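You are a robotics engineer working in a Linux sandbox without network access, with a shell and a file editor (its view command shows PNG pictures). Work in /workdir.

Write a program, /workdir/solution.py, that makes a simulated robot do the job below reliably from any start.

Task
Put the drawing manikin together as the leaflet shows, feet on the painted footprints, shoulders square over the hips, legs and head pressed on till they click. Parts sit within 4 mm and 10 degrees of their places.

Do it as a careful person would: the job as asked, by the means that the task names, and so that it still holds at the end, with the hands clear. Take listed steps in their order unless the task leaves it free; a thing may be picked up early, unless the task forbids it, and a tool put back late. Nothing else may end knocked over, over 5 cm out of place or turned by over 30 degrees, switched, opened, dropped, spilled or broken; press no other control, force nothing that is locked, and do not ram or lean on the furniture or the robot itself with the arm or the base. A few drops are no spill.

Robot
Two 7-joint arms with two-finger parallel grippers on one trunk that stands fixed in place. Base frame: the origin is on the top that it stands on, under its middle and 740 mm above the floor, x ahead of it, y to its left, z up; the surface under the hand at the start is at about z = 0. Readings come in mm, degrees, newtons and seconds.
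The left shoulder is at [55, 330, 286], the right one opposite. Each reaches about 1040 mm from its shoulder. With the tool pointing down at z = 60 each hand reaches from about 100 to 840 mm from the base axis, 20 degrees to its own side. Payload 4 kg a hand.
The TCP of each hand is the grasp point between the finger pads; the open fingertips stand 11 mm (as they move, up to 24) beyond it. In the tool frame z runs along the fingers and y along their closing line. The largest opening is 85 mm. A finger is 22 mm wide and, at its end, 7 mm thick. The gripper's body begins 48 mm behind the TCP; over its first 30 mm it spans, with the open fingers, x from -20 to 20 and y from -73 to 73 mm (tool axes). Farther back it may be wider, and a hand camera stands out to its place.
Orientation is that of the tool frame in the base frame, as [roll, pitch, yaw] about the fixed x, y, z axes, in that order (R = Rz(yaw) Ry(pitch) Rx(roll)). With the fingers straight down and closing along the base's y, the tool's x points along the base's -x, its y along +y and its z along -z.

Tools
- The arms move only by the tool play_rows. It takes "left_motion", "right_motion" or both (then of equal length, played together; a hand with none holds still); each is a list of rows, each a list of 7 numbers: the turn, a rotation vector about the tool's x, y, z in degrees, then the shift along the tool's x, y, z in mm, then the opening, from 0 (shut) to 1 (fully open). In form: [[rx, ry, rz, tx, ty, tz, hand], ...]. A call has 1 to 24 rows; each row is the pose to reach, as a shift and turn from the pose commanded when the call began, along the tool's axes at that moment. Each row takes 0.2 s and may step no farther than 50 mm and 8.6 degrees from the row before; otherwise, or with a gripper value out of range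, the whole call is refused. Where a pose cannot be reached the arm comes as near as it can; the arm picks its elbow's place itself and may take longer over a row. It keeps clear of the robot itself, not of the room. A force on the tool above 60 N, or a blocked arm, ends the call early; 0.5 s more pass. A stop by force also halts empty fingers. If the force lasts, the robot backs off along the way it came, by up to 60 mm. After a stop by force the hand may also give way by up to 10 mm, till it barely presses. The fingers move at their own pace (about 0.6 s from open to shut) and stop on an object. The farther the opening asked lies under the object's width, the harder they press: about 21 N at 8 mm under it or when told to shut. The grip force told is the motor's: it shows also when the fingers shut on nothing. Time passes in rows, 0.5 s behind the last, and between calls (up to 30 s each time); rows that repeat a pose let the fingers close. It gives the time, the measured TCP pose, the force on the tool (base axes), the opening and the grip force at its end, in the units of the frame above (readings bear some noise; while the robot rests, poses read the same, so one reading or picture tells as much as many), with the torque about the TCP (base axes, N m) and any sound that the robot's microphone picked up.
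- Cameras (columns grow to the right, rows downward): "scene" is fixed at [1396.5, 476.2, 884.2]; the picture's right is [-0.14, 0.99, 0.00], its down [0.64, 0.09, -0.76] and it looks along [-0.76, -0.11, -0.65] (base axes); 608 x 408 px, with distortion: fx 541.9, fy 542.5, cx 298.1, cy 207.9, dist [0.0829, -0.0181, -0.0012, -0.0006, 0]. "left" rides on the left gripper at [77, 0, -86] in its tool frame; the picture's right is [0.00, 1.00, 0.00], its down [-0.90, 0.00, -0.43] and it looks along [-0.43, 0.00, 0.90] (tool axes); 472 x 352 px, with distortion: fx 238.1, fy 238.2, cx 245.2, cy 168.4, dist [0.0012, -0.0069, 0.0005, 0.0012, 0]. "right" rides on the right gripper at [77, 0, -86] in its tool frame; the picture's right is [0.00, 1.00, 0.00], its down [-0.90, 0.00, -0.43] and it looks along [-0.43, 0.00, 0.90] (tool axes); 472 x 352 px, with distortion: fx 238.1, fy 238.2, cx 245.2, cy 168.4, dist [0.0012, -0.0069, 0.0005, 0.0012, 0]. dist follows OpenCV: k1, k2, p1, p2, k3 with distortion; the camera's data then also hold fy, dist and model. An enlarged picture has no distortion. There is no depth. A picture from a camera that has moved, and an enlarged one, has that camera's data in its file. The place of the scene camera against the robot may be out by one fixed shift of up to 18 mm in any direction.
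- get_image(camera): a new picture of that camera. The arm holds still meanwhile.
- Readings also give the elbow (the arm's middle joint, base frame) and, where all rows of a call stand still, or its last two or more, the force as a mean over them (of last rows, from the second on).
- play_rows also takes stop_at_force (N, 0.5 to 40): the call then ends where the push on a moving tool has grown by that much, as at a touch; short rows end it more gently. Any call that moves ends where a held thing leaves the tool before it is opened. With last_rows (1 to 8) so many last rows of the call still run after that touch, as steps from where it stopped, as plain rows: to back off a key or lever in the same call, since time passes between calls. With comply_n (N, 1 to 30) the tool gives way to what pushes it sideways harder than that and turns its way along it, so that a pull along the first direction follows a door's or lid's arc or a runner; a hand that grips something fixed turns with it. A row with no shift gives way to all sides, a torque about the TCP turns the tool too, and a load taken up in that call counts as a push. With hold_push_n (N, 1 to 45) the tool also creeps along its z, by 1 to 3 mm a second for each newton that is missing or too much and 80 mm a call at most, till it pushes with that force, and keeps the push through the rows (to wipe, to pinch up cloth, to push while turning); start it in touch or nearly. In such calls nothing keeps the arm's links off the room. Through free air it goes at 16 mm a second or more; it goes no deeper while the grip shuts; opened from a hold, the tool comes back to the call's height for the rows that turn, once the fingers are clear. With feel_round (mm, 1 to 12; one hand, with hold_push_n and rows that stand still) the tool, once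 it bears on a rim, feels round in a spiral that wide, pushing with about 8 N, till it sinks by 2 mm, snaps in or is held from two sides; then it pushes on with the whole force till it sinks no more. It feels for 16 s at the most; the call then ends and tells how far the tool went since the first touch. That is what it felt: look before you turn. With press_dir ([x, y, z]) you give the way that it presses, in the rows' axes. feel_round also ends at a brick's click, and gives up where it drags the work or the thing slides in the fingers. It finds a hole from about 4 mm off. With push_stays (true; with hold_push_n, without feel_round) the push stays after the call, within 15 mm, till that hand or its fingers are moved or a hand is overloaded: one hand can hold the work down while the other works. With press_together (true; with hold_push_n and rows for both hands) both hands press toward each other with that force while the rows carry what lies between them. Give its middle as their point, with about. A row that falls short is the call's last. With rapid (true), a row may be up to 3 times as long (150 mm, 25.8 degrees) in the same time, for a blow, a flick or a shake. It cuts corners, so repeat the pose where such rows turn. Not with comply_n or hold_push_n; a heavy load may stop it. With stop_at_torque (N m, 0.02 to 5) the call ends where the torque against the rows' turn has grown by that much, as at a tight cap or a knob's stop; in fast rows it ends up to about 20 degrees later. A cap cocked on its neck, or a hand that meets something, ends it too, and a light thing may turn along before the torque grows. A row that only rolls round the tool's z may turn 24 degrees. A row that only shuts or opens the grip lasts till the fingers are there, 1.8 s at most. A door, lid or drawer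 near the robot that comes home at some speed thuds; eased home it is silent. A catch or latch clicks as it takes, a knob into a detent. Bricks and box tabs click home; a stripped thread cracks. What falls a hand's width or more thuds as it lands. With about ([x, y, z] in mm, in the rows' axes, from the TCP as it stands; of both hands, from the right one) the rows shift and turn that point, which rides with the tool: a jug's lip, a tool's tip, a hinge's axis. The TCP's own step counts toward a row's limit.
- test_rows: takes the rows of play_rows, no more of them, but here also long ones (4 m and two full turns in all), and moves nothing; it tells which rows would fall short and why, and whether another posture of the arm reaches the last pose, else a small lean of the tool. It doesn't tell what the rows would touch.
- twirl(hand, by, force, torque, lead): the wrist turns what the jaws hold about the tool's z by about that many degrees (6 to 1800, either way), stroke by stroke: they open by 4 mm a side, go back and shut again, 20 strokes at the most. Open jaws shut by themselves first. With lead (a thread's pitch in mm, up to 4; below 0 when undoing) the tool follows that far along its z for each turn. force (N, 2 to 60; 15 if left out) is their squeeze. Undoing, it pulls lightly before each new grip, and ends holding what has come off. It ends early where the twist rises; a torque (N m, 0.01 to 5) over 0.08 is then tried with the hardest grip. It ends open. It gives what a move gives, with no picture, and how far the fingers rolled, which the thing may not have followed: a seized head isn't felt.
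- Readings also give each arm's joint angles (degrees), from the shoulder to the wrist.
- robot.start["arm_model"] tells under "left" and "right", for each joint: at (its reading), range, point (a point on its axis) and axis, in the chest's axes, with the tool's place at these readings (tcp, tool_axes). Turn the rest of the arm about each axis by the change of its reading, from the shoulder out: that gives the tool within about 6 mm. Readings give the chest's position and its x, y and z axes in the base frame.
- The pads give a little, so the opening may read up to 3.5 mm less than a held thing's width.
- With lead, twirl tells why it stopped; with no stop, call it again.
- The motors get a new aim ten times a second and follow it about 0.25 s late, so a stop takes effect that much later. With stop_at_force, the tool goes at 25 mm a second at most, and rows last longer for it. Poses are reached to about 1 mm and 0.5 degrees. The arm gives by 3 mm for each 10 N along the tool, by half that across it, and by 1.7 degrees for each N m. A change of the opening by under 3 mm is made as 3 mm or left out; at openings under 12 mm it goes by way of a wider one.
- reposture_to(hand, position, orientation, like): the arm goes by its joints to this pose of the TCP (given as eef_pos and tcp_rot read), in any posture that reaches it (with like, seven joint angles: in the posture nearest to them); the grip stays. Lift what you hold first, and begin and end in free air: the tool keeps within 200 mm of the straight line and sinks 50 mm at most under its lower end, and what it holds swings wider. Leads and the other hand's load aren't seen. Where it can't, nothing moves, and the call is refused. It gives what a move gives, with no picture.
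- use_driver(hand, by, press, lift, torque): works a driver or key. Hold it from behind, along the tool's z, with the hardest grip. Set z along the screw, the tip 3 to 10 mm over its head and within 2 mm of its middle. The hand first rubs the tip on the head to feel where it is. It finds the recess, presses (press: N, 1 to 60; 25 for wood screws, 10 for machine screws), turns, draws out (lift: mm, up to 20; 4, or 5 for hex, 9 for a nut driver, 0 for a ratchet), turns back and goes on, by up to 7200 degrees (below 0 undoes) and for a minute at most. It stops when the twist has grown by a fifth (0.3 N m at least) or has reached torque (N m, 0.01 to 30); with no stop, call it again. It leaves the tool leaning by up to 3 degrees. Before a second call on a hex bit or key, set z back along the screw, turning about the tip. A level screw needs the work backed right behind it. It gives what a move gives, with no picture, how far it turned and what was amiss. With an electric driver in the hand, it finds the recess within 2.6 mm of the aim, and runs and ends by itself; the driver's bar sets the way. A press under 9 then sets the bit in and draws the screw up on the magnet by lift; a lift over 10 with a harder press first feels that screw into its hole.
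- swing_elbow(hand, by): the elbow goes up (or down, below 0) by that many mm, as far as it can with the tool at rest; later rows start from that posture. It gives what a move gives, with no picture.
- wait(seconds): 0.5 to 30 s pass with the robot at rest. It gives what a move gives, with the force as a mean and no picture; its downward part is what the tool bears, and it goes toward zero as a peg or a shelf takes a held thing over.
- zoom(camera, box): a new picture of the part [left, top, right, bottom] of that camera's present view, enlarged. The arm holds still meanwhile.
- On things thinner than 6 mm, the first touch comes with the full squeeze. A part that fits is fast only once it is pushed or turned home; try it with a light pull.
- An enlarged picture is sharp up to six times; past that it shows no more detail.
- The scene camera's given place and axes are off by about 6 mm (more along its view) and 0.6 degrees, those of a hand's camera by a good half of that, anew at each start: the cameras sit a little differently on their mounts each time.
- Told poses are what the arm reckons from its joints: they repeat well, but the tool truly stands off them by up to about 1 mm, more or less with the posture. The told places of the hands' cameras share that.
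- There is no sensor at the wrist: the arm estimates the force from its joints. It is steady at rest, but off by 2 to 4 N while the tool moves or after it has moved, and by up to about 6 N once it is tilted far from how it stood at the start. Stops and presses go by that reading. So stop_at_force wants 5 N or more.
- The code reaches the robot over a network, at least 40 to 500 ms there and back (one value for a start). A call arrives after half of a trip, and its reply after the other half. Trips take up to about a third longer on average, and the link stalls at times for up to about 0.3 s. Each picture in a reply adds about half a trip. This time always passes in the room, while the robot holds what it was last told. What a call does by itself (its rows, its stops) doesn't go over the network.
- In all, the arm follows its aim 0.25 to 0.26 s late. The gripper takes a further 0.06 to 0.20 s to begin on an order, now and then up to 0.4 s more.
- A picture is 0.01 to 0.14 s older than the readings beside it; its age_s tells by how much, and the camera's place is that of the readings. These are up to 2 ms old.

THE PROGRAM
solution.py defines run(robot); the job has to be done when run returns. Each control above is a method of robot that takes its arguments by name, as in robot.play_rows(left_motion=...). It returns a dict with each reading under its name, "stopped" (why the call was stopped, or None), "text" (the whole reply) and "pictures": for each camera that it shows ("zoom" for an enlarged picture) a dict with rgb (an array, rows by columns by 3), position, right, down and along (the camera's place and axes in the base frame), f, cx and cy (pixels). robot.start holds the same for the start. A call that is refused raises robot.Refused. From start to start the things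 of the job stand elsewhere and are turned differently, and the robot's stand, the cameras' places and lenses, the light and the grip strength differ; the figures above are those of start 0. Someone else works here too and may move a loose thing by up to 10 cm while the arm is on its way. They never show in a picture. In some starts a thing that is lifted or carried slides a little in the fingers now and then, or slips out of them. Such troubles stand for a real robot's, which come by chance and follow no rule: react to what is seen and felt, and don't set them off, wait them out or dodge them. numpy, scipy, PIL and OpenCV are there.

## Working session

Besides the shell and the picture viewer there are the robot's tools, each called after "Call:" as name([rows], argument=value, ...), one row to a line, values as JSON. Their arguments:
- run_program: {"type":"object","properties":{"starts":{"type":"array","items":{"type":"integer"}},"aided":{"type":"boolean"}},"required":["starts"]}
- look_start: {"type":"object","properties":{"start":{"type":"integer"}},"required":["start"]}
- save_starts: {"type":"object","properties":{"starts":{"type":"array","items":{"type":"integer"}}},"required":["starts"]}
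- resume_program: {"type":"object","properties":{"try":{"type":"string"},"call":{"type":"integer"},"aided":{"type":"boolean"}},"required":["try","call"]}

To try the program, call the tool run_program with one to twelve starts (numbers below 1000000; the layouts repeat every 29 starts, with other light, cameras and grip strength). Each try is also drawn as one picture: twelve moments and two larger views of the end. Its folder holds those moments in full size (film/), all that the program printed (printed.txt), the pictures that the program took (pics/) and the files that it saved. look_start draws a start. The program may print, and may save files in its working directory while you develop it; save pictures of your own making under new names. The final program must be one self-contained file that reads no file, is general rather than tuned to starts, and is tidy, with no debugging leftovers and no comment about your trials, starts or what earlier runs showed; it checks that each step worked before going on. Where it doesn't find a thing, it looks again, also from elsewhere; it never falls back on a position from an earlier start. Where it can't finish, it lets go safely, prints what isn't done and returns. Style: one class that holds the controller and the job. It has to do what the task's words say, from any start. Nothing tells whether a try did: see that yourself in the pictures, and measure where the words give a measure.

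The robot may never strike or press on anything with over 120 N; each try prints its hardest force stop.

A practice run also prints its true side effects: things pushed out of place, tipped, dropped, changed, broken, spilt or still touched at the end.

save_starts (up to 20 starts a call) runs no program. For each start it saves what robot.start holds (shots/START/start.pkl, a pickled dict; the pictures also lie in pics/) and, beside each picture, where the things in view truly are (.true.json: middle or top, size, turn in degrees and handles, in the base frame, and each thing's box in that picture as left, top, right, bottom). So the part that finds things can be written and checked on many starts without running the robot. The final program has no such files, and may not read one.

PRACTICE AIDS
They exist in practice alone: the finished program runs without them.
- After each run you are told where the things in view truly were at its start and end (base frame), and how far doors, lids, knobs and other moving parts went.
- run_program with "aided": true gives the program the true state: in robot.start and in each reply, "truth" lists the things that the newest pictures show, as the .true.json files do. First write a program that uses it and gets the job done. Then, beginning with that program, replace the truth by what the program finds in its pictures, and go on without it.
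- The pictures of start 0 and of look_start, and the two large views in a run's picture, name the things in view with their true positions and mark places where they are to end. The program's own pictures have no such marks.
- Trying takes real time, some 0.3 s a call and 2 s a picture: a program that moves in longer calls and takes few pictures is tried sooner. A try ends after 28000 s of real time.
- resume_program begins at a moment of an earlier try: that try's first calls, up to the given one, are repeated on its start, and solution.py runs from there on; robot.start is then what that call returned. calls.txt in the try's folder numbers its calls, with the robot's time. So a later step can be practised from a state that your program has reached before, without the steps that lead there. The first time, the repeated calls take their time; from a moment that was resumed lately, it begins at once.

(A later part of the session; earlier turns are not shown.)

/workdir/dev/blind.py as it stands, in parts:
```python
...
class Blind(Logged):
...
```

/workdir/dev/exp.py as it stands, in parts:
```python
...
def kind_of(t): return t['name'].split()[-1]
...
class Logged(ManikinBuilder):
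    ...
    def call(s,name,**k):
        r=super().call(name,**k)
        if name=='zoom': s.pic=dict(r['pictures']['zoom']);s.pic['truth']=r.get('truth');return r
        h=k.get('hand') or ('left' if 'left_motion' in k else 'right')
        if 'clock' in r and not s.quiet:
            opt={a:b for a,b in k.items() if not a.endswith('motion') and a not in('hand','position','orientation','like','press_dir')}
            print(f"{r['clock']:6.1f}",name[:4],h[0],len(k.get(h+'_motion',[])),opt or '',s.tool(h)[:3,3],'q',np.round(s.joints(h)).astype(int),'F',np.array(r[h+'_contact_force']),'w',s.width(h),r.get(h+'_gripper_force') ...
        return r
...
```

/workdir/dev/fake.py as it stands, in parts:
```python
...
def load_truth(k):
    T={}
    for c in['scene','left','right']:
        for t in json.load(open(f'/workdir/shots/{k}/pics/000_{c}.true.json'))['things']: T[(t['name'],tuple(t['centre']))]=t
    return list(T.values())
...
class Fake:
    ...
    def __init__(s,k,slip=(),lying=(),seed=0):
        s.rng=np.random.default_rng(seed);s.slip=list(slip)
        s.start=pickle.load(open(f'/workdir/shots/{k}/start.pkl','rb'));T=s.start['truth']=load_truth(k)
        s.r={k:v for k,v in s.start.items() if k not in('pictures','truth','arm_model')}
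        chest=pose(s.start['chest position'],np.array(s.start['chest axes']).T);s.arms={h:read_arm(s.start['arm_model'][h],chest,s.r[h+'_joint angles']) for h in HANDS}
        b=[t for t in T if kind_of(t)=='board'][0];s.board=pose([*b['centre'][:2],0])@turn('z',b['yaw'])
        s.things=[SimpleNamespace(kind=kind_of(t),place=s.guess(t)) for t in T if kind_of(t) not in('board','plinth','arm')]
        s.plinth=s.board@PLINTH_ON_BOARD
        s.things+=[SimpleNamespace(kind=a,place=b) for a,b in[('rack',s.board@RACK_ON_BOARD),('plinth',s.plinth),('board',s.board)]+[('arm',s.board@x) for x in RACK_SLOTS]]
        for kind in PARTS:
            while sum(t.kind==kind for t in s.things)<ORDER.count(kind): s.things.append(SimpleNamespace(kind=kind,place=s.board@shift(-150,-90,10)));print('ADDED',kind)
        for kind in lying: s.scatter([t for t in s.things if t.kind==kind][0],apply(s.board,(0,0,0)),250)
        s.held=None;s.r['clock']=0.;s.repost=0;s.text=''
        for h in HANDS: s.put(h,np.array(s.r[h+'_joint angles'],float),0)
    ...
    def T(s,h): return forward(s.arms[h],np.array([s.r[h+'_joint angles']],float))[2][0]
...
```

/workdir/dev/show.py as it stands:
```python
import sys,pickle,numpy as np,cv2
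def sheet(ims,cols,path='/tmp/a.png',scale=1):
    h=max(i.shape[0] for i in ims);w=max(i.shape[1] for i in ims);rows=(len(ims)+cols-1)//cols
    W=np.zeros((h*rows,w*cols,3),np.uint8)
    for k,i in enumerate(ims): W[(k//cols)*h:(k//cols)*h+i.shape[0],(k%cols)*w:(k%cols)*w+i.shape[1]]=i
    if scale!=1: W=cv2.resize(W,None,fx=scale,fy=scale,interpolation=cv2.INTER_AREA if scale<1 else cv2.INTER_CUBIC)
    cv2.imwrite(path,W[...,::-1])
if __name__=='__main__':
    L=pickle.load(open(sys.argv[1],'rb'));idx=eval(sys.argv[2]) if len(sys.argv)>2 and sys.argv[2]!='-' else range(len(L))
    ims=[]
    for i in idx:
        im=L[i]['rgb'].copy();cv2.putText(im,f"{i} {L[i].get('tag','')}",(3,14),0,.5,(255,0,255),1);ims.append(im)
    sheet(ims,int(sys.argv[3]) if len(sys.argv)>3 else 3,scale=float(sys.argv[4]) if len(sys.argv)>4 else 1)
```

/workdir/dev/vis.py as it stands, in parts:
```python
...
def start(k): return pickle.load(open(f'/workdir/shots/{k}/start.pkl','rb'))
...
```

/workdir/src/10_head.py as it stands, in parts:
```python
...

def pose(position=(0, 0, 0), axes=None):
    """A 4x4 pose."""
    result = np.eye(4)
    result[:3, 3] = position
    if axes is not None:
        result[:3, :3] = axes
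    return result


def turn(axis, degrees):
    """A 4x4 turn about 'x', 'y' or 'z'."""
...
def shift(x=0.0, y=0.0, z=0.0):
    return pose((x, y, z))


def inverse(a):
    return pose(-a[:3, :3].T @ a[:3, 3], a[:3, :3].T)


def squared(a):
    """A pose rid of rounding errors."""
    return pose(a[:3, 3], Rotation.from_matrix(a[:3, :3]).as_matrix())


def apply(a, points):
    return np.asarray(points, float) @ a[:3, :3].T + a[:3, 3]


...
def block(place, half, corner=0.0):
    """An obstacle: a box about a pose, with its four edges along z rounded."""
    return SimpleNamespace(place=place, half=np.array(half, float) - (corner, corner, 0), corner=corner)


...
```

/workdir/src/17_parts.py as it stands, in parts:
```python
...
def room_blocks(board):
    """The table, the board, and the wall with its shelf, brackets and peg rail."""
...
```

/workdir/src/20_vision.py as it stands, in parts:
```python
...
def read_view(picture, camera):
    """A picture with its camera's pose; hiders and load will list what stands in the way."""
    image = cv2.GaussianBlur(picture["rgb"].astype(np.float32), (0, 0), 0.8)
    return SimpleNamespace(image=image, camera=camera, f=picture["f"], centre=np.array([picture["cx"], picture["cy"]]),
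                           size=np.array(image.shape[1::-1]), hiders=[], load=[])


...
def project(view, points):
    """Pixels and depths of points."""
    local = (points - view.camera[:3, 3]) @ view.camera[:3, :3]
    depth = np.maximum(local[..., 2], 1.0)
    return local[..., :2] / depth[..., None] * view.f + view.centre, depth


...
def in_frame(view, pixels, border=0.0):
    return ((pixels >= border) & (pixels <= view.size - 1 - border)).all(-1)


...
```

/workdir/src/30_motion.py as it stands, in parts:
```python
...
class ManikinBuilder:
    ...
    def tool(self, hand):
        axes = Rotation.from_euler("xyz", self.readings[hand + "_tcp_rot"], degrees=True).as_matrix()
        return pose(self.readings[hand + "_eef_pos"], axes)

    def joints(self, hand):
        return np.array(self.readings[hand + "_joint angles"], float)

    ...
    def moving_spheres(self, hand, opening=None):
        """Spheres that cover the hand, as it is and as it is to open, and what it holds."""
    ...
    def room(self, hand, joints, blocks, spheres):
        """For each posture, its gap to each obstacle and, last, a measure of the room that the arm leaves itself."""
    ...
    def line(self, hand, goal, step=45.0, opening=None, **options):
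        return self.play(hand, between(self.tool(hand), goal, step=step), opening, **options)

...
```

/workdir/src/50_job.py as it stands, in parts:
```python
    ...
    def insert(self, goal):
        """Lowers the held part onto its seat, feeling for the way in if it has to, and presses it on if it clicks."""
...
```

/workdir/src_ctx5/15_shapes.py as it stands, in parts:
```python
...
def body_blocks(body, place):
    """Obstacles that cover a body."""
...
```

```bash
cd /workdir; ls runs/016_start145/pics runs/016_start145/film | head -50; python3 - <<'E'
import cv2,sys,glob
sys.path.insert(0,'dev')
from show import sheet
import pickle
L=pickle.load(open('runs/016_start145/log.pkl','rb'))
ims=[cv2.imread(sorted(glob.glob('runs/016_start145/film/*'))[0])[...,::-1]]+[L[i]['rgb'] for i in (0,1,4)]
sheet(ims,2)
E
```

```text
runs/016_start145/film:
00_0s.png
01_13s.png
02_13s.png
03_21s.png
04_21s.png
05_28s.png
06_28s.png
07_34s.png
08_34s.png
09_40s.png
10_40s.png
11_40s.png

runs/016_start145/pics:
000_left.json
000_left.png
000_right.json
000_right.png
000_scene.json
000_scene.png
001_zoom.json
001_zoom.png
002_zoom.json
002_zoom.png
003_zoom.json
003_zoom.png
006_zoom.json
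006_zoom.png
007_zoom.json
007_zoom.png
008_zoom.json
008_zoom.png
009_zoom.json
009_zoom.png
010_zoom.json
010_zoom.png
011_zoom.json
011_zoom.png
012_zoom.json
012_zoom.png
014_zoom.json
014_zoom.png
015_zoom.json
015_zoom.png
017_zoom.json
017_zoom.png
018_zoom.json
018_zoom.png
```

View /tmp/a.png

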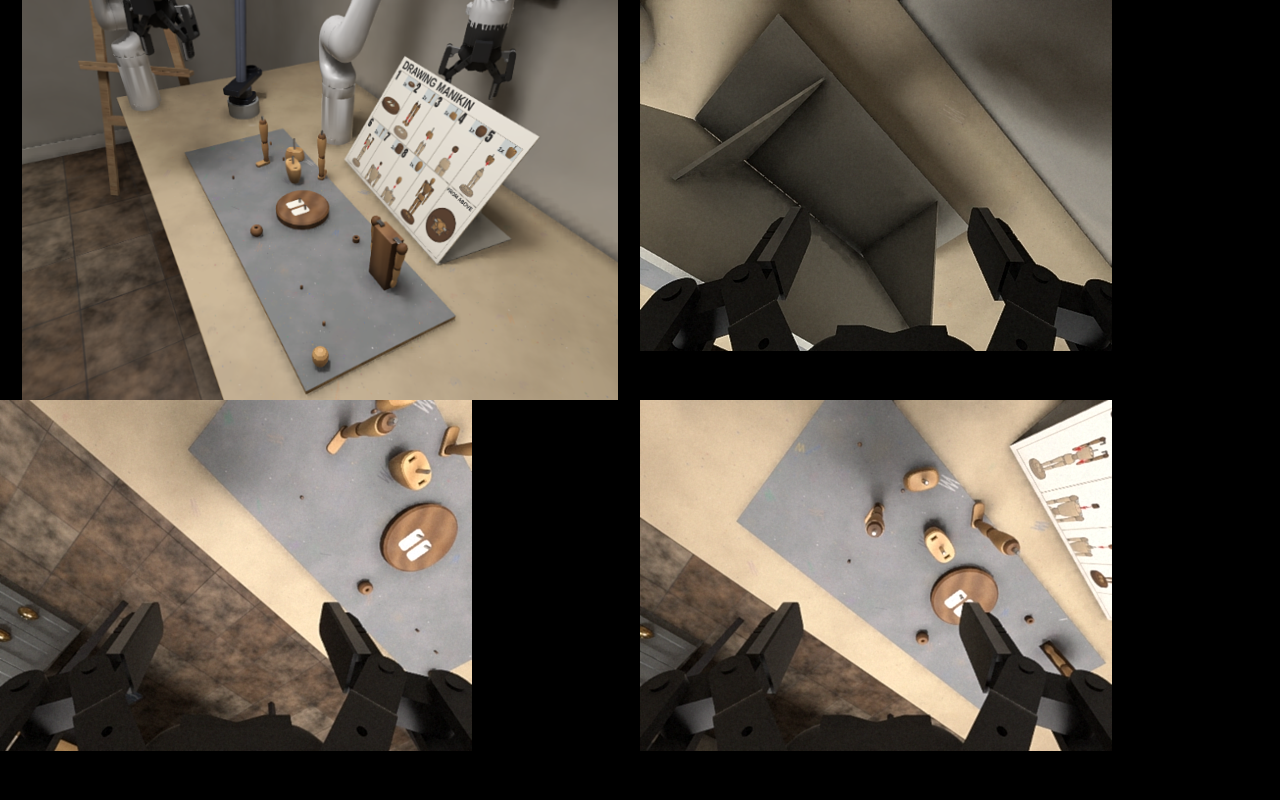

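Call:
save_starts(starts=[2001,2002,2003,2004,2005,2006,2007,2008,2009,2010,2011,2012,2013,2014,2015,2016,2017,2018,2019,145])

```text
shots/2001: start.pkl, pics/000_scene.true.json, pics/000_right.true.json, pics/000_left.true.json
shots/2002: start.pkl, pics/000_scene.true.json, pics/000_right.true.json, pics/000_left.true.json
shots/2003: start.pkl, pics/000_scene.true.json, pics/000_right.true.json, pics/000_left.true.json
shots/2004: start.pkl, pics/000_scene.true.json, pics/000_right.true.json, pics/000_left.true.json
shots/2005: start.pkl, pics/000_scene.true.json, pics/000_right.true.json, pics/000_left.true.json
shots/2006: start.pkl, pics/000_scene.true.json, pics/000_right.true.json, pics/000_left.true.json
shots/2007: start.pkl, pics/000_scene.true.json, pics/000_right.true.json, pics/000_left.true.json
shots/2008: start.pkl, pics/000_scene.true.json, pics/000_right.true.json, pics/000_left.true.json
shots/2009: start.pkl, pics/000_scene.true.json, pics/000_right.true.json, pics/000_left.true.json
shots/2010: start.pkl, pics/000_scene.true.json, pics/000_right.true.json, pics/000_left.true.json
shots/2011: start.pkl, pics/000_scene.true.json, pics/000_right.true.json, pics/000_left.true.json
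shots/2012: start.pkl, pics/000_scene.true.json, pics/000_right.true.json, pics/000_left.true.json
shots/2013: start.pkl, pics/000_scene.true.json, pics/000_right.true.json, pics/000_left.true.json
shots/2014: start.pkl, pics/000_scene.true.json, pics/000_right.true.json, pics/000_left.true.json
shots/2015: start.pkl, pics/000_scene.true.json, pics/000_right.true.json, pics/000_left.true.json
shots/2016: start.pkl, pics/000_scene.true.json, pics/000_right.true.json, pics/000_left.true.json
shots/2017: start.pkl, pics/000_scene.true.json, pics/000_right.true.json, pics/000_left.true.json
shots/2018: start.pkl, pics/000_scene.true.json, pics/000_right.true.json, pics/000_left.true.json
shots/2019: start.pkl, pics/000_scene.true.json, pics/000_right.true.json, pics/000_left.true.json
shots/145: start.pkl, pics/000_scene.true.json, pics/000_right.true.json, pics/000_left.true.json
```

Call:
save_starts(starts=[2020,2021,2022,2023,2024,2025,2026,2027,2028,2029,2030,2031,2032,2033,2034,2035,2036,2037,2038,2039])

```text
shots/2020: start.pkl, pics/000_scene.true.json, pics/000_right.true.json, pics/000_left.true.json
shots/2021: start.pkl, pics/000_scene.true.json, pics/000_right.true.json, pics/000_left.true.json
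shots/2022: start.pkl, pics/000_scene.true.json, pics/000_right.true.json, pics/000_left.true.json
shots/2023: start.pkl, pics/000_scene.true.json, pics/000_right.true.json, pics/000_left.true.json
shots/2024: start.pkl, pics/000_scene.true.json, pics/000_right.true.json, pics/000_left.true.json
shots/2025: start.pkl, pics/000_scene.true.json, pics/000_right.true.json, pics/000_left.true.json
shots/2026: start.pkl, pics/000_scene.true.json, pics/000_right.true.json, pics/000_left.true.json
shots/2027: start.pkl, pics/000_scene.true.json, pics/000_right.true.json, pics/000_left.true.json
shots/2028: start.pkl, pics/000_scene.true.json, pics/000_right.true.json, pics/000_left.true.json
shots/2029: start.pkl, pics/000_scene.true.json, pics/000_right.true.json, pics/000_left.true.json
shots/2030: start.pkl, pics/000_scene.true.json, pics/000_right.true.json, pics/000_left.true.json
shots/2031: start.pkl, pics/000_scene.true.json, pics/000_right.true.json, pics/000_left.true.json
shots/2032: start.pkl, pics/000_scene.true.json, pics/000_right.true.json, pics/000_left.true.json
shots/2033: start.pkl, pics/000_scene.true.json, pics/000_right.true.json, pics/000_left.true.json
shots/2034: start.pkl, pics/000_scene.true.json, pics/000_right.true.json, pics/000_left.true.json
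shots/2035: start.pkl, pics/000_scene.true.json, pics/000_right.true.json, pics/000_left.true.json
shots/2036: start.pkl, pics/000_scene.true.json, pics/000_right.true.json, pics/000_left.true.json
shots/2037: start.pkl, pics/000_scene.true.json, pics/000_right.true.json, pics/000_left.true.json
shots/2038: start.pkl, pics/000_scene.true.json, pics/000_right.true.json, pics/000_left.true.json
shots/2039: start.pkl, pics/000_scene.true.json, pics/000_right.true.json, pics/000_left.true.json
```

Call:
save_starts(starts=[2040,2041,2042,2043,2044,2045,2046,2047,2048,2049,2050,2051,2052,2053,2054,2055,2056,2057,2058,165])

```text
shots/2040: start.pkl, pics/000_scene.true.json, pics/000_right.true.json, pics/000_left.true.json
shots/2041: start.pkl, pics/000_scene.true.json, pics/000_right.true.json, pics/000_left.true.json
shots/2042: start.pkl, pics/000_scene.true.json, pics/000_right.true.json, pics/000_left.true.json
shots/2043: start.pkl, pics/000_scene.true.json, pics/000_right.true.json, pics/000_left.true.json
shots/2044: start.pkl, pics/000_scene.true.json, pics/000_right.true.json, pics/000_left.true.json
shots/2045: start.pkl, pics/000_scene.true.json, pics/000_right.true.json, pics/000_left.true.json
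shots/2046: start.pkl, pics/000_scene.true.json, pics/000_right.true.json, pics/000_left.true.json
shots/2047: start.pkl, pics/000_scene.true.json, pics/000_right.true.json, pics/000_left.true.json
shots/2048: start.pkl, pics/000_scene.true.json, pics/000_right.true.json, pics/000_left.true.json
shots/2049: start.pkl, pics/000_scene.true.json, pics/000_right.true.json, pics/000_left.true.json
shots/2050: start.pkl, pics/000_scene.true.json, pics/000_right.true.json, pics/000_left.true.json
shots/2051: start.pkl, pics/000_scene.true.json, pics/000_right.true.json, pics/000_left.true.json
shots/2052: start.pkl, pics/000_scene.true.json, pics/000_right.true.json, pics/000_left.true.json
shots/2053: start.pkl, pics/000_scene.true.json, pics/000_right.true.json, pics/000_left.true.json
shots/2054: start.pkl, pics/000_scene.true.json, pics/000_right.true.json, pics/000_left.true.json
shots/2055: start.pkl, pics/000_scene.true.json, pics/000_right.true.json, pics/000_left.true.json
shots/2056: start.pkl, pics/000_scene.true.json, pics/000_right.true.json, pics/000_left.true.json
shots/2057: start.pkl, pics/000_scene.true.json, pics/000_right.true.json, pics/000_left.true.json
shots/2058: start.pkl, pics/000_scene.true.json, pics/000_right.true.json, pics/000_left.true.json
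shots/165: start.pkl, pics/000_scene.true.json, pics/000_right.true.json, pics/000_left.true.json
```

```bash
cd /workdir/dev; export OMP_NUM_THREADS=1; cat > /tmp/q3.py <<'E'
import sys;sys.path.insert(0,'/workdir/dev')
from blind import *
import io,contextlib
names=['table','board','wall','shelf','rail','peg1','peg2','peg3','br1','br2']
ks=sorted(int(x) for x in os.listdir('/workdir/shots'))
for k in ks:
    with contextlib.redirect_stdout(io.StringIO()):
        try: F=Fake(k)
        except Exception as e: print(k,e,file=sys.stderr);continue
    b=Blind(F);b.board=F.board;h=HANDS[0] if F.board[1,3]>0 else HANDS[1];b.link_margin=0
    bl=room_blocks(F.board);lf=[t for t in F.things if t.kind=='leaflet']
    if lf: bl+=body_blocks(SHAPES['leaflet'],lf[0].place)[:0]+[block(lf[0].place @ LEAFLET_LEAN @ shift(0, 2, 148.5), (210, 2, 148.5))]
    r=b.room(h,b.joints(h)[None],bl,b.moving_spheres(h))[0][:-1]
    if r.min()<12: print(k,k%29,h[0],b.joints(h).round().astype(int),apply(inverse(F.board),b.tool(h)[:3,3]).round(),[((names+['leaf'])[i],round(x)) for i,x in enumerate(r) if x<12])
print(len(ks))
E
python3 /tmp/q3.py
```

```text
1 1 r [  38  -26   79   91 -154  -93   42] [-128.  434.  380.] [('wall', -2), ('shelf', -2), ('rail', -7), ('peg2', -9)]
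2 2 l [ 82 -25  76 101  25  86 170] [ 15. 151. 340.] [('shelf', 2)]
3 3 l [  41  -26   81   89 -155  -94   41] [ 37. 428. 387.] [('wall', 2), ('shelf', -9), ('rail', -1), ('peg3', -20)]
4 4 r [  38  -24   87  101 -156  -81   44] [-129.  433.  318.] [('wall', 8), ('shelf', -3), ('rail', -13), ('peg2', 9)]
121 5 r [  48  -26  100  111   28   67 -139] [-38. 429. 238.] [('wall', -2), ('shelf', 4), ('rail', -6), ('peg3', -12)]
145 0 l [  48  -26   99  111   28   67 -140] [ 39. 429. 238.] [('wall', -2), ('shelf', 4), ('rail', -6), ('peg3', -19)]
1000 14 r [  38  -25   80   90 -155  -94   42] [-29. 434. 387.] [('wall', 2), ('shelf', -9), ('rail', -7), ('peg3', -23)]
2004 3 l [ 78 -23  38 111  14  88 137] [-174.   96.  353.] [('shelf', 5)]
2020 19 r [  39  -27   79   89 -154  -95   41] [-30. 436. 387.] [('wall', -7), ('shelf', -10), ('rail', -10), ('peg3', -22)]
2025 24 r [109 -50  76  93  48  99 149] [-85. 105. 307.] [('leaf', -5)]
2030 0 l [  48  -25  100  111   27   67 -138] [ 37. 428. 238.] [('wall', 4), ('shelf', 2), ('rail', -5), ('peg3', -20)]
2032 2 l [ 75 -31  31 116  16  92 133] [-178.  148.  348.] [('peg2', 9)]
1182016 list index out of range
```

```bash
cd /workdir/dev; cat > /tmp/q4.py <<'E'
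import sys;sys.path.insert(0,'/workdir/dev')
from blind import *
from show import sheet
ims=[]
for k in sorted(int(x) for x in os.listdir('/workdir/shots')):
    st=pickle.load(open(f'/workdir/shots/{k}/start.pkl','rb'));T=load_truth(k)
    bb=[t for t in T if kind_of(t)=='board']
    if not bb: continue
    B=pose([*bb[0]['centre'][:2],0])@turn('z',bb[0]['yaw'])
    p=st['pictures']['scene'];v=read_view(p,squared(pose(p['position'],np.c_[p['right'],p['down'],p['along']])))
    u,d=project(v,apply(B,[(5,444,462),(-195,444,462)]))
    if in_frame(v,u[0],15):
        print(k,end=' ')
        im=p['rgb'].copy()
        for q in u: cv2.circle(im,tuple(q.astype(int)),2,(255,0,0),-1)
        x,y=u[0].astype(int);im=cv2.copyMakeBorder(im,100,100,100,100,0)[y+30:y+190,x:x+200];im=cv2.resize((255*(im/255.)**.6).astype(np.uint8),None,fx=2,fy=2,interpolation=cv2.INTER_CUBIC);cv2.putText(im,str(k),(3,14),0,.5,(255,0,255),1);ims.append(im)
sheet(ims[:9],3)
E
python3 /tmp/q4.py
```

```text
5 7 9 11 12 16 20 22 25 26 27 30 39 59 60 63 67 70 74 76 88 121 1000 2006 2008 2011 2013 2023 2027 2028 2031 2032 2035 2037 2042 2043 2046 2049 2055 
```

View /tmp/a.png

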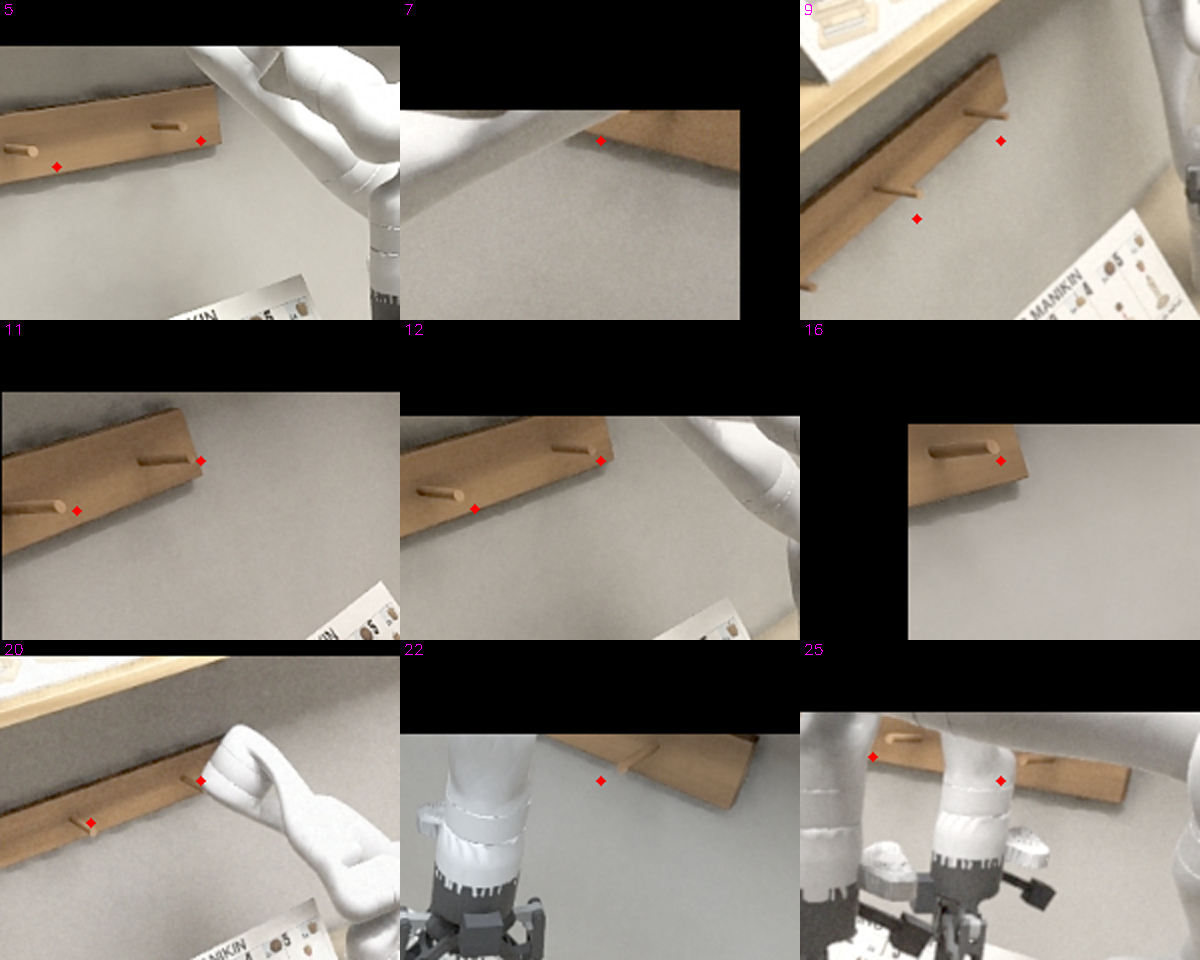

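```bash
cd /workdir/dev; cat > /tmp/q5.py <<'E'
import sys;sys.path.insert(0,'/workdir/dev')
from blind import *
from scipy.optimize import least_squares
obs={'tip3':{5:(183,127),9:(207,117),11:(192,139),12:(193,130),16:(193,128),22:(222,128),25:(223,122)},
'tip2':{5:(33,152),9:(120,195),11:(60,187),12:(58,175),25:(90,100),20:(92,192)},
'root3':{5:(155,127),9:(168,113),11:(141,141),12:(155,127),16:(133,132),22:(254,109)},
'lowend':{5:(221,143),9:(206,103),11:(201,155),12:(213,140),16:(228,156),22:(330,168),25:(323,162)},
'upend':{5:(218,86),9:(195,56),11:(180,89),25:(331,128)}}
C={}
for k in (5,9,11,12,16,20,22,25):
    st=pickle.load(open(f'/workdir/shots/{k}/start.pkl','rb'));T=load_truth(k);bb=[t for t in T if kind_of(t)=='board']
    B=pose([*bb[0]['centre'][:2],0])@turn('z',bb[0]['yaw']);p=st['pictures']['scene'];v=read_view(p,squared(pose(p['position'],np.c_[p['right'],p['down'],p['along']])))
    u=project(v,apply(B,(5,444,462)))[0].astype(int);j=json.load(open(f'/workdir/shots/{k}/pics/000_scene.json'));C[k]=(B,v,u-(100,70),np.array(j['dist'],float))
for n,o in obs.items():
    def res(x):
        r=[]
        for k,px in o.items():
            B,v,org,d=C[k];l=apply(inverse(v.camera)@B,x);K=np.array([[v.f,0,v.centre[0]],[0,v.f,v.centre[1]],[0,0,1]])
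            r+=list(cv2.projectPoints(l[None],np.zeros(3),np.zeros(3),K,d)[0][0,0]-(org+np.array(px)/2))
        return r
    s=least_squares(res,(5,444,462));print(n,s.x,np.std(s.fun).round(1),np.sqrt(np.diag(np.linalg.inv(s.jac.T@s.jac)))*np.std(s.fun))
E
python3 /tmp/q5.py
```

```text
tip3 [ 18.1 452.7 463.4] 4.9 [5.9 7.5 4.8]
tip2 [-190.3  447.9  463.3] 5.7 [ 8.6 12.2  7.1]
root3 [ 16.8 523.6 451.6] 4.7 [7.1 9.2 5.3]
lowend [118.8 530.3 415.9] 4.7 [5.9 7.8 5.2]
upend [122.1 532.6 485.1] 5.4 [ 9.6 12.2  7.7]
```

```bash
cd /workdir/dev; cat > /tmp/q4.py <<'E'
import sys;sys.path.insert(0,'/workdir/dev')
from blind import *
from show import sheet
ims=[]
for k in (1,3,4,121,145,1000,2020,2030):
    st=pickle.load(open(f'/workdir/shots/{k}/start.pkl','rb'));h='left' if k in(3,145,2030) else 'right'
    print(k,[st[h+x] for x in('_eef_pos','_tcp_rot','_contact_force','_elbow')],[l for l in st['text'].split('\n') if not l.startswith(('left_','right_','chest','clock'))])
    p=st['pictures']['scene'];v=read_view(p,squared(pose(p['position'],np.c_[p['right'],p['down'],p['along']])))
    u,d=project(v,np.array(st[h+'_eef_pos'])*(1,1,0)+(0,0,440))
    if in_frame(v,u,-10):
        x,y=u.astype(int);im=cv2.copyMakeBorder(p['rgb'],100,100,100,100,0)[y+30:y+190,x:x+200];im=cv2.resize((255*(im/255.)**.6).astype(np.uint8),None,fx=2.5,fy=2.5,interpolation=cv2.INTER_CUBIC);cv2.putText(im,str(k),(3,14),0,.5,(255,0,255),1);ims.append(im)
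sheet(ims,3)
E
python3 /tmp/q4.py
```

```text
1 [[164.2, -654.4, 379.6], [-179.8, 0.0, 179.9], [0.0, 0.0, 0.0], [-74.1, -449.1, 667.0]] []
3 [[173.4, 656.0, 387.0], [179.7, -0.1, 180.0], [0.0, 0.0, 0.0], [-65.9, 452.8, 668.1]] []
4 [[164.8, -654.0, 317.8], [-179.9, 0.0, 179.9], [0.0, 0.0, 0.0], [-61.0, -438.9, 674.1]] []
121 [[174.5, -657.2, 237.5], [179.9, -0.1, -179.9], [0.0, 0.0, 0.0], [-50.1, -473.1, 666.0]] []
145 [[173.7, 657.9, 238.0], [179.9, -0.1, 179.8], [0.0, 0.0, 0.0], [-50.8, 473.1, 665.8]] []
1000 [[164.8, -654.3, 386.7], [-179.9, 0.0, 180.0], [0.0, 0.0, 0.0], [-70.1, -447.0, 669.0]] []
2020 [[164.0, -657.0, 387.4], [-180.0, 0.1, -179.9], [0.0, 0.0, 0.0], [-75.1, -455.2, 664.9]] []
2030 [[173.8, 656.2, 238.1], [-180.0, 0.0, -180.0], [0.0, 0.0, 0.0], [-46.9, 467.8, 668.9]] []
```

View /tmp/a.png

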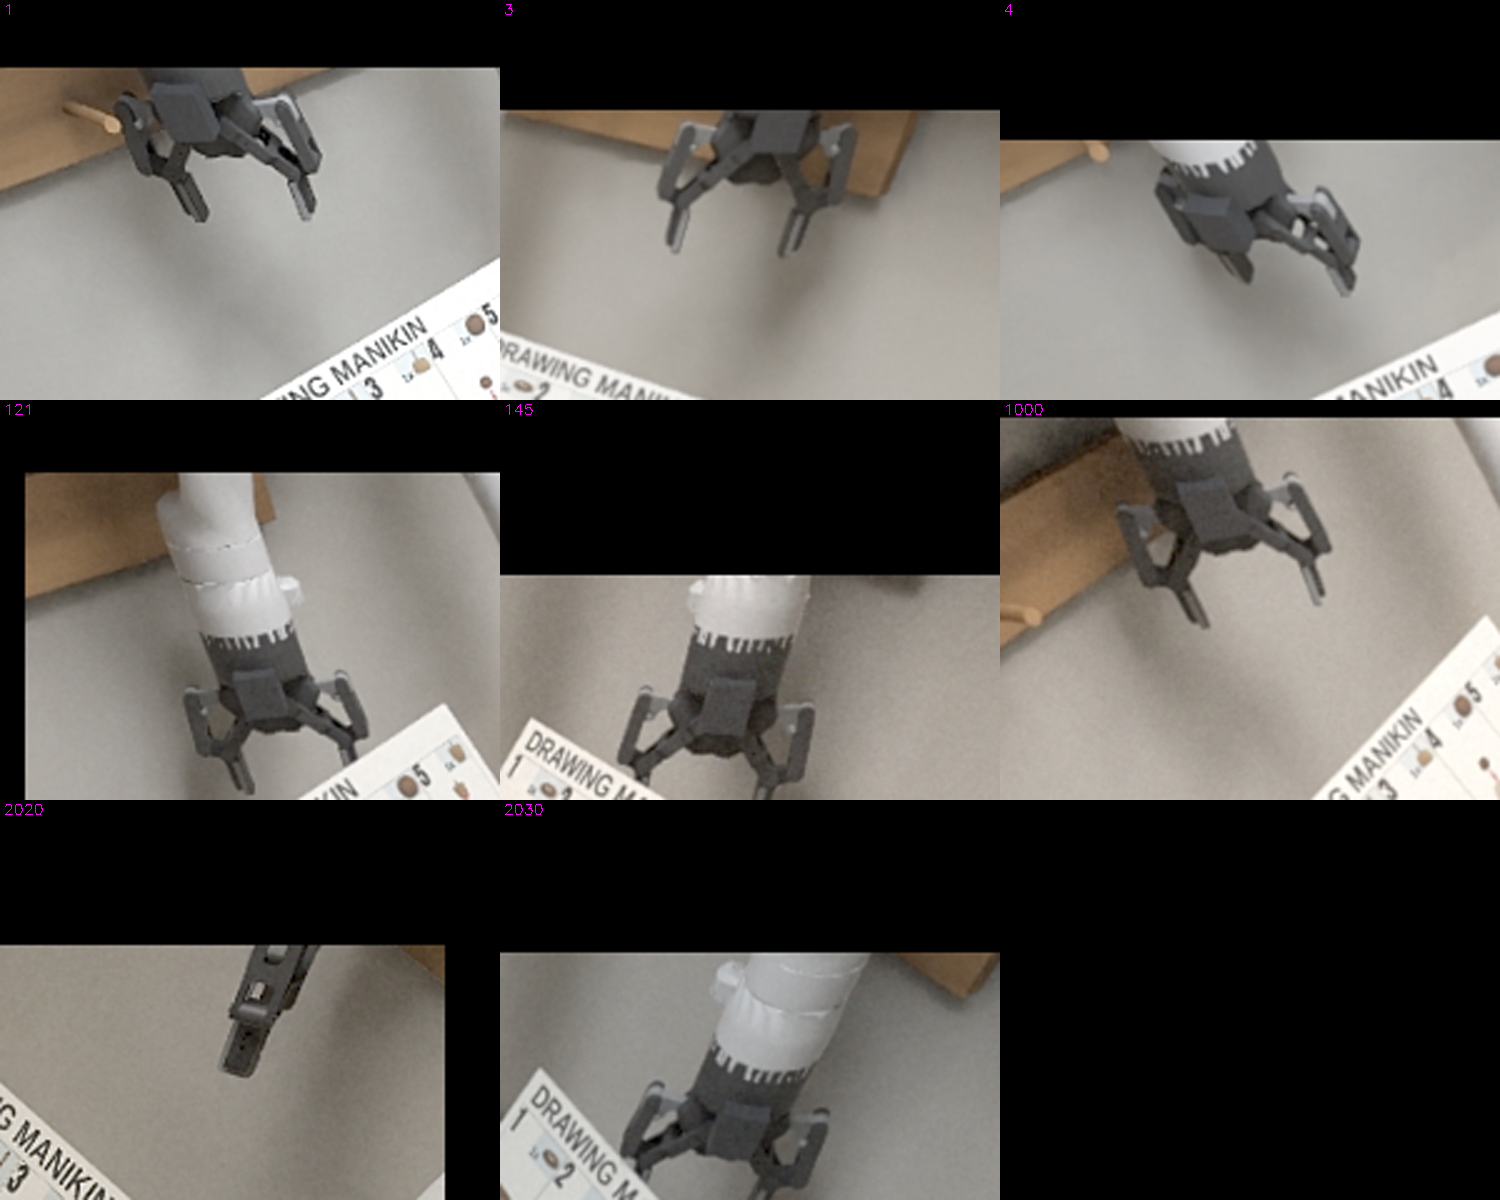

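```bash
cd /workdir; cat > solution.py <<'E'
import sys; sys.path.insert(0,'/workdir/dev')
from exp import *
def run(robot):
    b=Logged(robot);h='left'
    B=shift(450,327)@turn('z',45)
    T=b.tool(h)
    b.line(h,pose(B[:3,:3]@(-24,0,0))@T,step=2,stop_at_force=6)
    b.call('wait',seconds=1,) if 0 else None
    b.line(h,T,step=4)
E
```

```text
(no output)
```

Call:
run_program(starts=[145])

```text
start 145: the program ran to its end; ended at 3 s after 2 calls; force stops 0; side effects: none; picture: runs/023_start145/film.png
truly, at the start (base frame, mm): manikin hips middle [221.0, 255.0, 41.0], turned -79.0 degrees; waist ball middle [529.0, 277.0, 20.0], turned -59.0 degrees; manikin chest middle [315.0, 286.0, 47.0], turned 38.0 degrees; manikin arm middle [549.0, 539.0, 81.0], turned -135.0 degrees; manikin arm middle [592.0, 583.0, 81.0], turned 45.0 degrees; manikin neck middle [485.0, 489.0, 16.0], turned 166.0 degrees; manikin leg middle [278.0, 351.0, 80.0], turned -88.0 degrees; manikin leg middle [274.0, 184.0, 80.0], turned 55.0 degrees; manikin head middle [774.0, 497.0, 28.0], turned 158.0 degrees; leaflet middle [272.0, 595.0, 133.0], turned 41.0 degrees; weighted plinth middle [429.0, 349.0, 26.0], turned 45.0 degrees; manikin work board middle [450.0, 327.0, 68.0], turned 45.0 degrees
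truly, at the end (base frame, mm): manikin hips middle [221.0, 255.0, 41.0], turned -79.0 degrees; waist ball middle [529.0, 277.0, 20.0], turned -59.0 degrees; manikin chest middle [315.0, 286.0, 47.0], turned 38.0 degrees; manikin arm middle [549.0, 539.0, 81.0], turned -135.0 degrees; manikin arm middle [592.0, 583.0, 81.0], turned 45.0 degrees; manikin neck middle [485.0, 489.0, 16.0], turned 166.0 degrees; manikin leg middle [278.0, 351.0, 80.0], turned -88.0 degrees; manikin leg middle [274.0, 184.0, 80.0], turned 55.0 degrees; manikin head middle [774.0, 497.0, 28.0], turned 158.0 degrees; leaflet middle [272.0, 595.0, 133.0], turned 41.0 degrees; weighted plinth middle [429.0, 349.0, 26.0], turned 45.0 degrees; manikin work board middle [450.0, 327.0, 68.0], turned 45.0 degrees
   2.0 play l 13 {'stop_at_force': 6} [174.9 654.  240.2] q [  46  -26   98  112   28   67 -139] F [-0.3  0.4 -0.4] w 85.1 0.1 ['the left wrist leant on something, up to 54 N', 'hardest press of base, trunk or arm so far: 47 N', 'stops so far: 1', 'stopped in row 7 (left hand): the arm was blocked (hand on something outside); the commanded pose is now the measured one']
   3.2 play l 2  [174.  657.6 238.2] q [  48  -26   99  111   28   67 -139] F [ 0.1 -1.3 -0.2] w 85.1 0.1 ['the left wrist leant on something, up to 8 N', 'hardest press of base, trunk or arm so far: 47 N', 'stops so far: 1']
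```

```bash
cd /workdir; awk '/Trying again: the fingers missed/{f=1} {a[NR]=$0} f&&!g{for(i=NR-12;i<NR;i++)print a[i];g=1} g&&n++<62{print}' runs/016_start158/detail.txt | cut -c1-175
```

```text
 117.5 play r 12  [ 751.  -571.3  183.2] q [145 -65 116  45  66  80 131] F [ 0.3 -1.7 -0.6] w 31.5 0.0 
       identify 55 [-455.  -84.   10.] ['leg'] -> ('leg', array([-454.5,  -83.7,   10.1]), [-1.0, -0.01, 0.02], 1.79) 3.3
       identify 56 [-398.    1.   34.] ['hips'] -> ('hips', array([-393.3,    1.3,   21.3]), [-0.1, 0.41, 0.91], 1.79) 3.4
       fit confirm 57 ['leg'] [-0.1 -0.1  0.1] [-0.2  0.2  0. ] 0.87
===== grip leg 1 None 0.1
===== grip leg 96 ('cost', 253, 'width', 17.5, 'at', array([-17.7,  -0.2,  43.3]), 'z', array([1. , 0. , 0.3]), 'y', array([-0.,  1., -0.]), 'tilt', 16) 1.1
 128.2 play r 4  [ 800.7 -556.4   95. ] q [152 -75 118  34  70  76 134] F [ 1.7 -1.  -0.6] w 31.5 0.1 
       fit confirm 58 ['leg'] [-0.9  0.1  2.2] [-0.2  0.3 -0.1] 0.72
 133.7 play r 15 {'stop_at_force': 9} [ 814.7 -569.8   29.5] q [154 -82 119  28  72  72 136] F [ 1.2 -1.9  0.2] w 31.5 0.0 
 135.0 play r 1  [ 814.7 -569.4   29.3] q [154 -82 119  28  72  72 136] F [ 0.4 -1.5  0.3] w 0.0 31.9 
 136.3 play r 1  [ 814.6 -569.3   30. ] q [154 -82 119  28  72  72 136] F [-0.3 -1.7 -0.7] w 32.1 0.0 
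 137.8 play r 4  [ 800.6 -556.1   96.2] q [152 -75 118  33  71  77 134] F [ 0.5  0.1 -1.7] w 32.1 0.1 
Trying again: the fingers missed the leg.
===== grip leg 1 None 0.1
===== grip leg 96 ('cost', 258, 'width', 22.7, 'at', array([-13.9,  -0.2, 101.9]), 'z', array([0.9, 0. , 0.5]), 'y', array([-0.,  1., -0.]), 'tilt', 31) 1.2
 140.9 play r 4  [ 756.9 -577.1  185.5] q [140 -59 121  67  77  64 113] F [ 1.  -1.  -1.1] w 36.9 0.0 
       identify 60 [-453.  -83.   12.] ['leg'] -> ('leg', array([-546.8,  -59.3,   10.2]), [-1.0, -0.01, 0.04], 1.66) 4.1
       identify 61 [-398.    1.   33.] ['hips'] -> ('hips', array([-393.5,    2.1,   21.4]), [-0.1, 0.41, 0.91], 1.78) 5.1
       fit confirm 62 ['leg'] [-0.8  0.7  0.4] [ 1.5 -0.8 -0.1] 0.8
===== grip leg 1 None 0.1
===== grip leg 96 ('cost', 300, 'width', 17.5, 'at', array([-17.2,   0.4,  38.1]), 'z', array([ 0.9, -0. ,  0.5]), 'y', array([ 0.,  1., -0.]), 'tilt', 32) 1.2
 153.1 play r 4  [ 832.4 -621.5   85.6] q [147 -74 123  46  82  60 122] F [1.3 1.5 0.2] w 32.1 0.1 
       fit confirm 63 ['leg'] [ 0.6 -0.2 -0.8] [-0.5  0.4  0. ] 0.77
 158.8 play r 16 {'stop_at_force': 9} [ 860.4 -646.8   26.3] q [152 -84 122  29  83  58 131] F [-1.8  1.2 -1.1] w 32.1 0.0 
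 159.9 play r 1  [ 860.6 -647.9   26.9] q [152 -84 122  28  82  58 132] F [ 0.   0.8 -0.2] w 17.7 40.2 
 161.6 play r 5  [ 860.5 -647.8   62.1] q [152 -82 121  28  82  61 133] F [ 1.9 -2.1 -1.8] w 17.7 40.2 
 164.1 play r 3  [ 839.1 -641.2  122.7] q [149 -74 122  37  79  64 130] F [ 0.8 -0.6 -0.5] w 17.7 39.8 
 169.8 play r 9  [ 755.9 -616.7  370.3] q [145 -53 116  38  70  83 138] F [-1.4 -1.  -1.3] w 17.7 40.3 
 182.4 play r 4  [ 714.1 -603.9  439.8] q [144 -46 113  37  68  89 140] F [ 0.5  1.7 -0.6] w 17.7 39.8 
 190.9 repo r 0  [ 483.4 -229.5  285.5] q [158 -24 132  89  18  75 -12] F [ 0.9  0.1 -1.4] w 17.7 39.9 
Trying again: there is no place to set the leg down.
 195.3 play r 16  [314.  -76.   64.5] q [165 -42 139 133 -23  13 -68] F [ 1.1 -0.6  0.4] w 17.7 39.6 
 198.3 play r 10 {'stop_at_force': 6} [315.1 -74.8  36.8] q [166 -48 140 133 -22   8 -67] F [ 2.8 -1.9  0.4] w 17.7 40.1 ["stopped in row 10 (right hand): the force on the too
 199.5 play r 1  [316.2 -74.5  36.8] q [166 -48 140 133 -22   8 -67] F [ 2.1 -1.  -0.4] w 25.2 0.0 
 201.0 play r 4  [ 322.9 -101.7   84. ] q [159 -38 138 132 -22  19 -67] F [ 0.9 -1.4 -2.7] w 25.2 0.1 
===== grip leg 1 ('cost', 291, 'width', 22.7, 'at', array([ -9.1,   0.2, 125.7]), 'z', array([ 0.5, -0. , -0.9]), 'y', array([0., 1., 0.]), 'tilt', 58) 0.6
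 206.4 play r 4  [ 322.2 -101.1  185.3] q [152 -21 133 126 -25  42 -72] F [ 0.5 -1.3 -2.7] w 37.2 0.0 
 211.6 repo r 0  [  57.2 -132.4  206.8] q [164 -26  82 133   4  57  13] F [ 0.8  1.8 -1.5] w 37.2 0.1 
 214.6 repo r 0  [ 109.4 -172.4  279.7] q [131 -27  34 127  15  76   3] F [ 0.   1.4 -0.1] w 37.2 0.0 
 218.5 play r 2  [ 109.4 -172.1  309.9] q [130 -28  31 122  14  82   3] F [-0.6 -0.4 -1.7] w 37.2 0.0 
 223.2 repo r 0  [ 156.6 -231.2  306.5] q [ 44 -24  -1 124   0  80   1] F [-0.1  1.5 -2.4] w 37.2 0.1 
 229.3 repo r 0  [  91.2 -440.3  314.9] q [-72 -28   1 124   0  84  -1] F [ 1.6 -1.7 -2.7] w 37.2 0.0 
 233.4 repo r 0  [ -41.  -267.   309.5] q [-145  -37   25  125   15   89  -63] F [-1.1 -0.8 -0.1] w 37.2 0.1 
 236.2 repo r 0  [  26.5 -178.5  387.1] q [-168  -39   31  109   20  105  -99] F [-1.3  0.2 -1.7] w 37.2 0.2 
 239.6 repo r 0  [160.8  -5.5 293. ] q [-157  -62   58  104   52  110  -50] F [ 0.   0.4 -0.3] w 37.2 0.1 
 246.0 repo r 0  [274.2  66.1  69. ] q [-109  -74  167   50   36  112 -160] F [ 0.8 -0.6 -0.8] w 37.2 0.0 
 247.2 play r 2  [274.   66.1  69.2] q [-109  -74  167   52   36  111 -160] F [0.8 1.5 0.8] w 37.2 0.1 
       identify 65 [ 299. -100.   21.] ['leg'] -> ('leg', array([ 298.3, -100.1,   21.5]), [-1.0, -0.0, 0.03], 1.72) 2.7
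       fit confirm 66 ['leg'] [-0.1  0.3  0.3] [0.  0.5 0. ] 0.85
===== grip leg 1 ('cost', 197, 'width', 22.7, 'at', array([ -8.1,   0.1, 124. ]), 'z', array([ 0.5, -0. , -0.9]), 'y', array([0., 1., 0.]), 'tilt', 58) 0.9
 253.0 play r 2  [275.1  64.5  68. ] q [-110  -74  166   52   36  111 -160] F [-0.3  0.9 -1. ] w 37.2 0.1 
       fit confirm 67 ['leg'] [-0.1 -0.1 -0.3] [-0.  -0.1 -0. ] 0.84
 257.4 play r 16 {'stop_at_force': 9} [292.7   5.6  31.9] q [-114  -71  168   67   37   99 -165] F [-1.9  1.2 -0.7] w 37.2 0.0 
 258.8 play r 1  [292.6   5.8  32.1] q [-114  -71  168   67   37   99 -165] F [-2.4  2.1  0.2] w 22.5 39.9 
 260.3 play r 5  [292.5   6.2  63.5] q [-114  -68  167   68   36  101 -164] F [-2.1 -0.2 -2.6] w 0.0 30.4 ['stopped in row 5 (right hand): the held thing left the tool; the co
Trying again: the leg has left the fingers.
 267.1 play r 5  [292.2   6.  186.1] q [-114  -56  167   68   36  111 -158] F [-0.8 -0.1 -1.5] w 85.2 0.0 
 273.5 repo r 0  [160.8  -5.2 292.2] q [-157  -61   58  104   52  110  -50] F [ 1.7 -0.4 -0.6] w 85.2 0.0 
 276.9 repo r 0  [  25.8 -178.7  387. ] q [-168  -39   31  109   20  105  -99] F [1.3 1.3 0.7] w 85.2 0.1 
 279.7 repo r 0  [ -41.4 -268.2  309.4] q [-146  -36   25  125   15   89  -63] F [0.6 1.  0.1] w 85.2 0.1 
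 283.3 repo r 0  [ 216.  -447.2  326.4] q [-96 -22 -36 115 -13  83 -48] F [ 0.5 -1.8  0.5] w 85.2 0.0 
 286.0 repo r 0  [ 399.9 -305.5  370.4] q [-88 -23 -77  96  -9  77 -49] F [-0.2 -1.3 -0.5] w 85.2 0.2 
 288.1 play r 7  [ 398.7 -305.6  164.7] q [-108  -32 -103  123  -24   42  -42] F [-0.7 -0.6  0.2] w 85.2 0.0 
       fit measure_seat 68 ['plinth'] [ 0.1 -0.   0. ] [-0.  -0.  -0.3] 1.0
       fit inspect 68 ['leg'] [-0. -0.  0.] [ 0.4 -0.2 -0. ] 0.02
 291.2 play r 7  [ 355.7 -162.4  292.7] q [-90 -23 -94 102 -23  78 -59] F [ 1.5  0.1 -2.4] w 85.2 0.1 
       identify 70 [289. -98.  20.] [] -> ('leg', array([ 301. , -102.8,   20.2]), [-1.0, -0.0, 0.02], 1.72) 3.3
===== grip leg 1 ('cost', 278, 'width', 22.7, 'at', array([-12.8,  -0. , 122.8]), 'z', array([ 0.7,  0. , -0.7]), 'y', array([ 0., -1.,  0.]), 'tilt', 44) 0.6
 300.7 play r 2  [ 355.7 -162.5  292.7] q [-90 -23 -94 102 -23  78 -58] F [ 1.7  0.2 -2.4] w 36.9 0.0 
 304.2 repo r 0  [ 215.8 -447.3  326.2] q [-97 -22 -36 115 -13  83 -47] F [ 1.9 -1.6 -1.1] w 36.9 0.0 
 307.8 repo r 0  [ -41.2 -267.4  309.1] q [-146  -37   25  126   15   88  -63] F [-0.8 -1.  -1.3] w 36.9 0.0 
 310.6 repo r 0  [  26.2 -178.4  387.6] q [-168  -39   31  109   20  105  -99] F [-0.3 -2.2 -1.9] w 36.9 0.1 
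 314.0 repo r 0  [161.   -5.1 292.7] q [-158  -61   58  104   52  110  -50] F [-0.8 -1.  -1.3] w 36.9 0.0 
 318.3 repo r 0  [235.4  42.9 184.7] q [-125  -57  134   72   43  112    3] F [-1.7  0.5  0.9] w 36.9 0.1 
```

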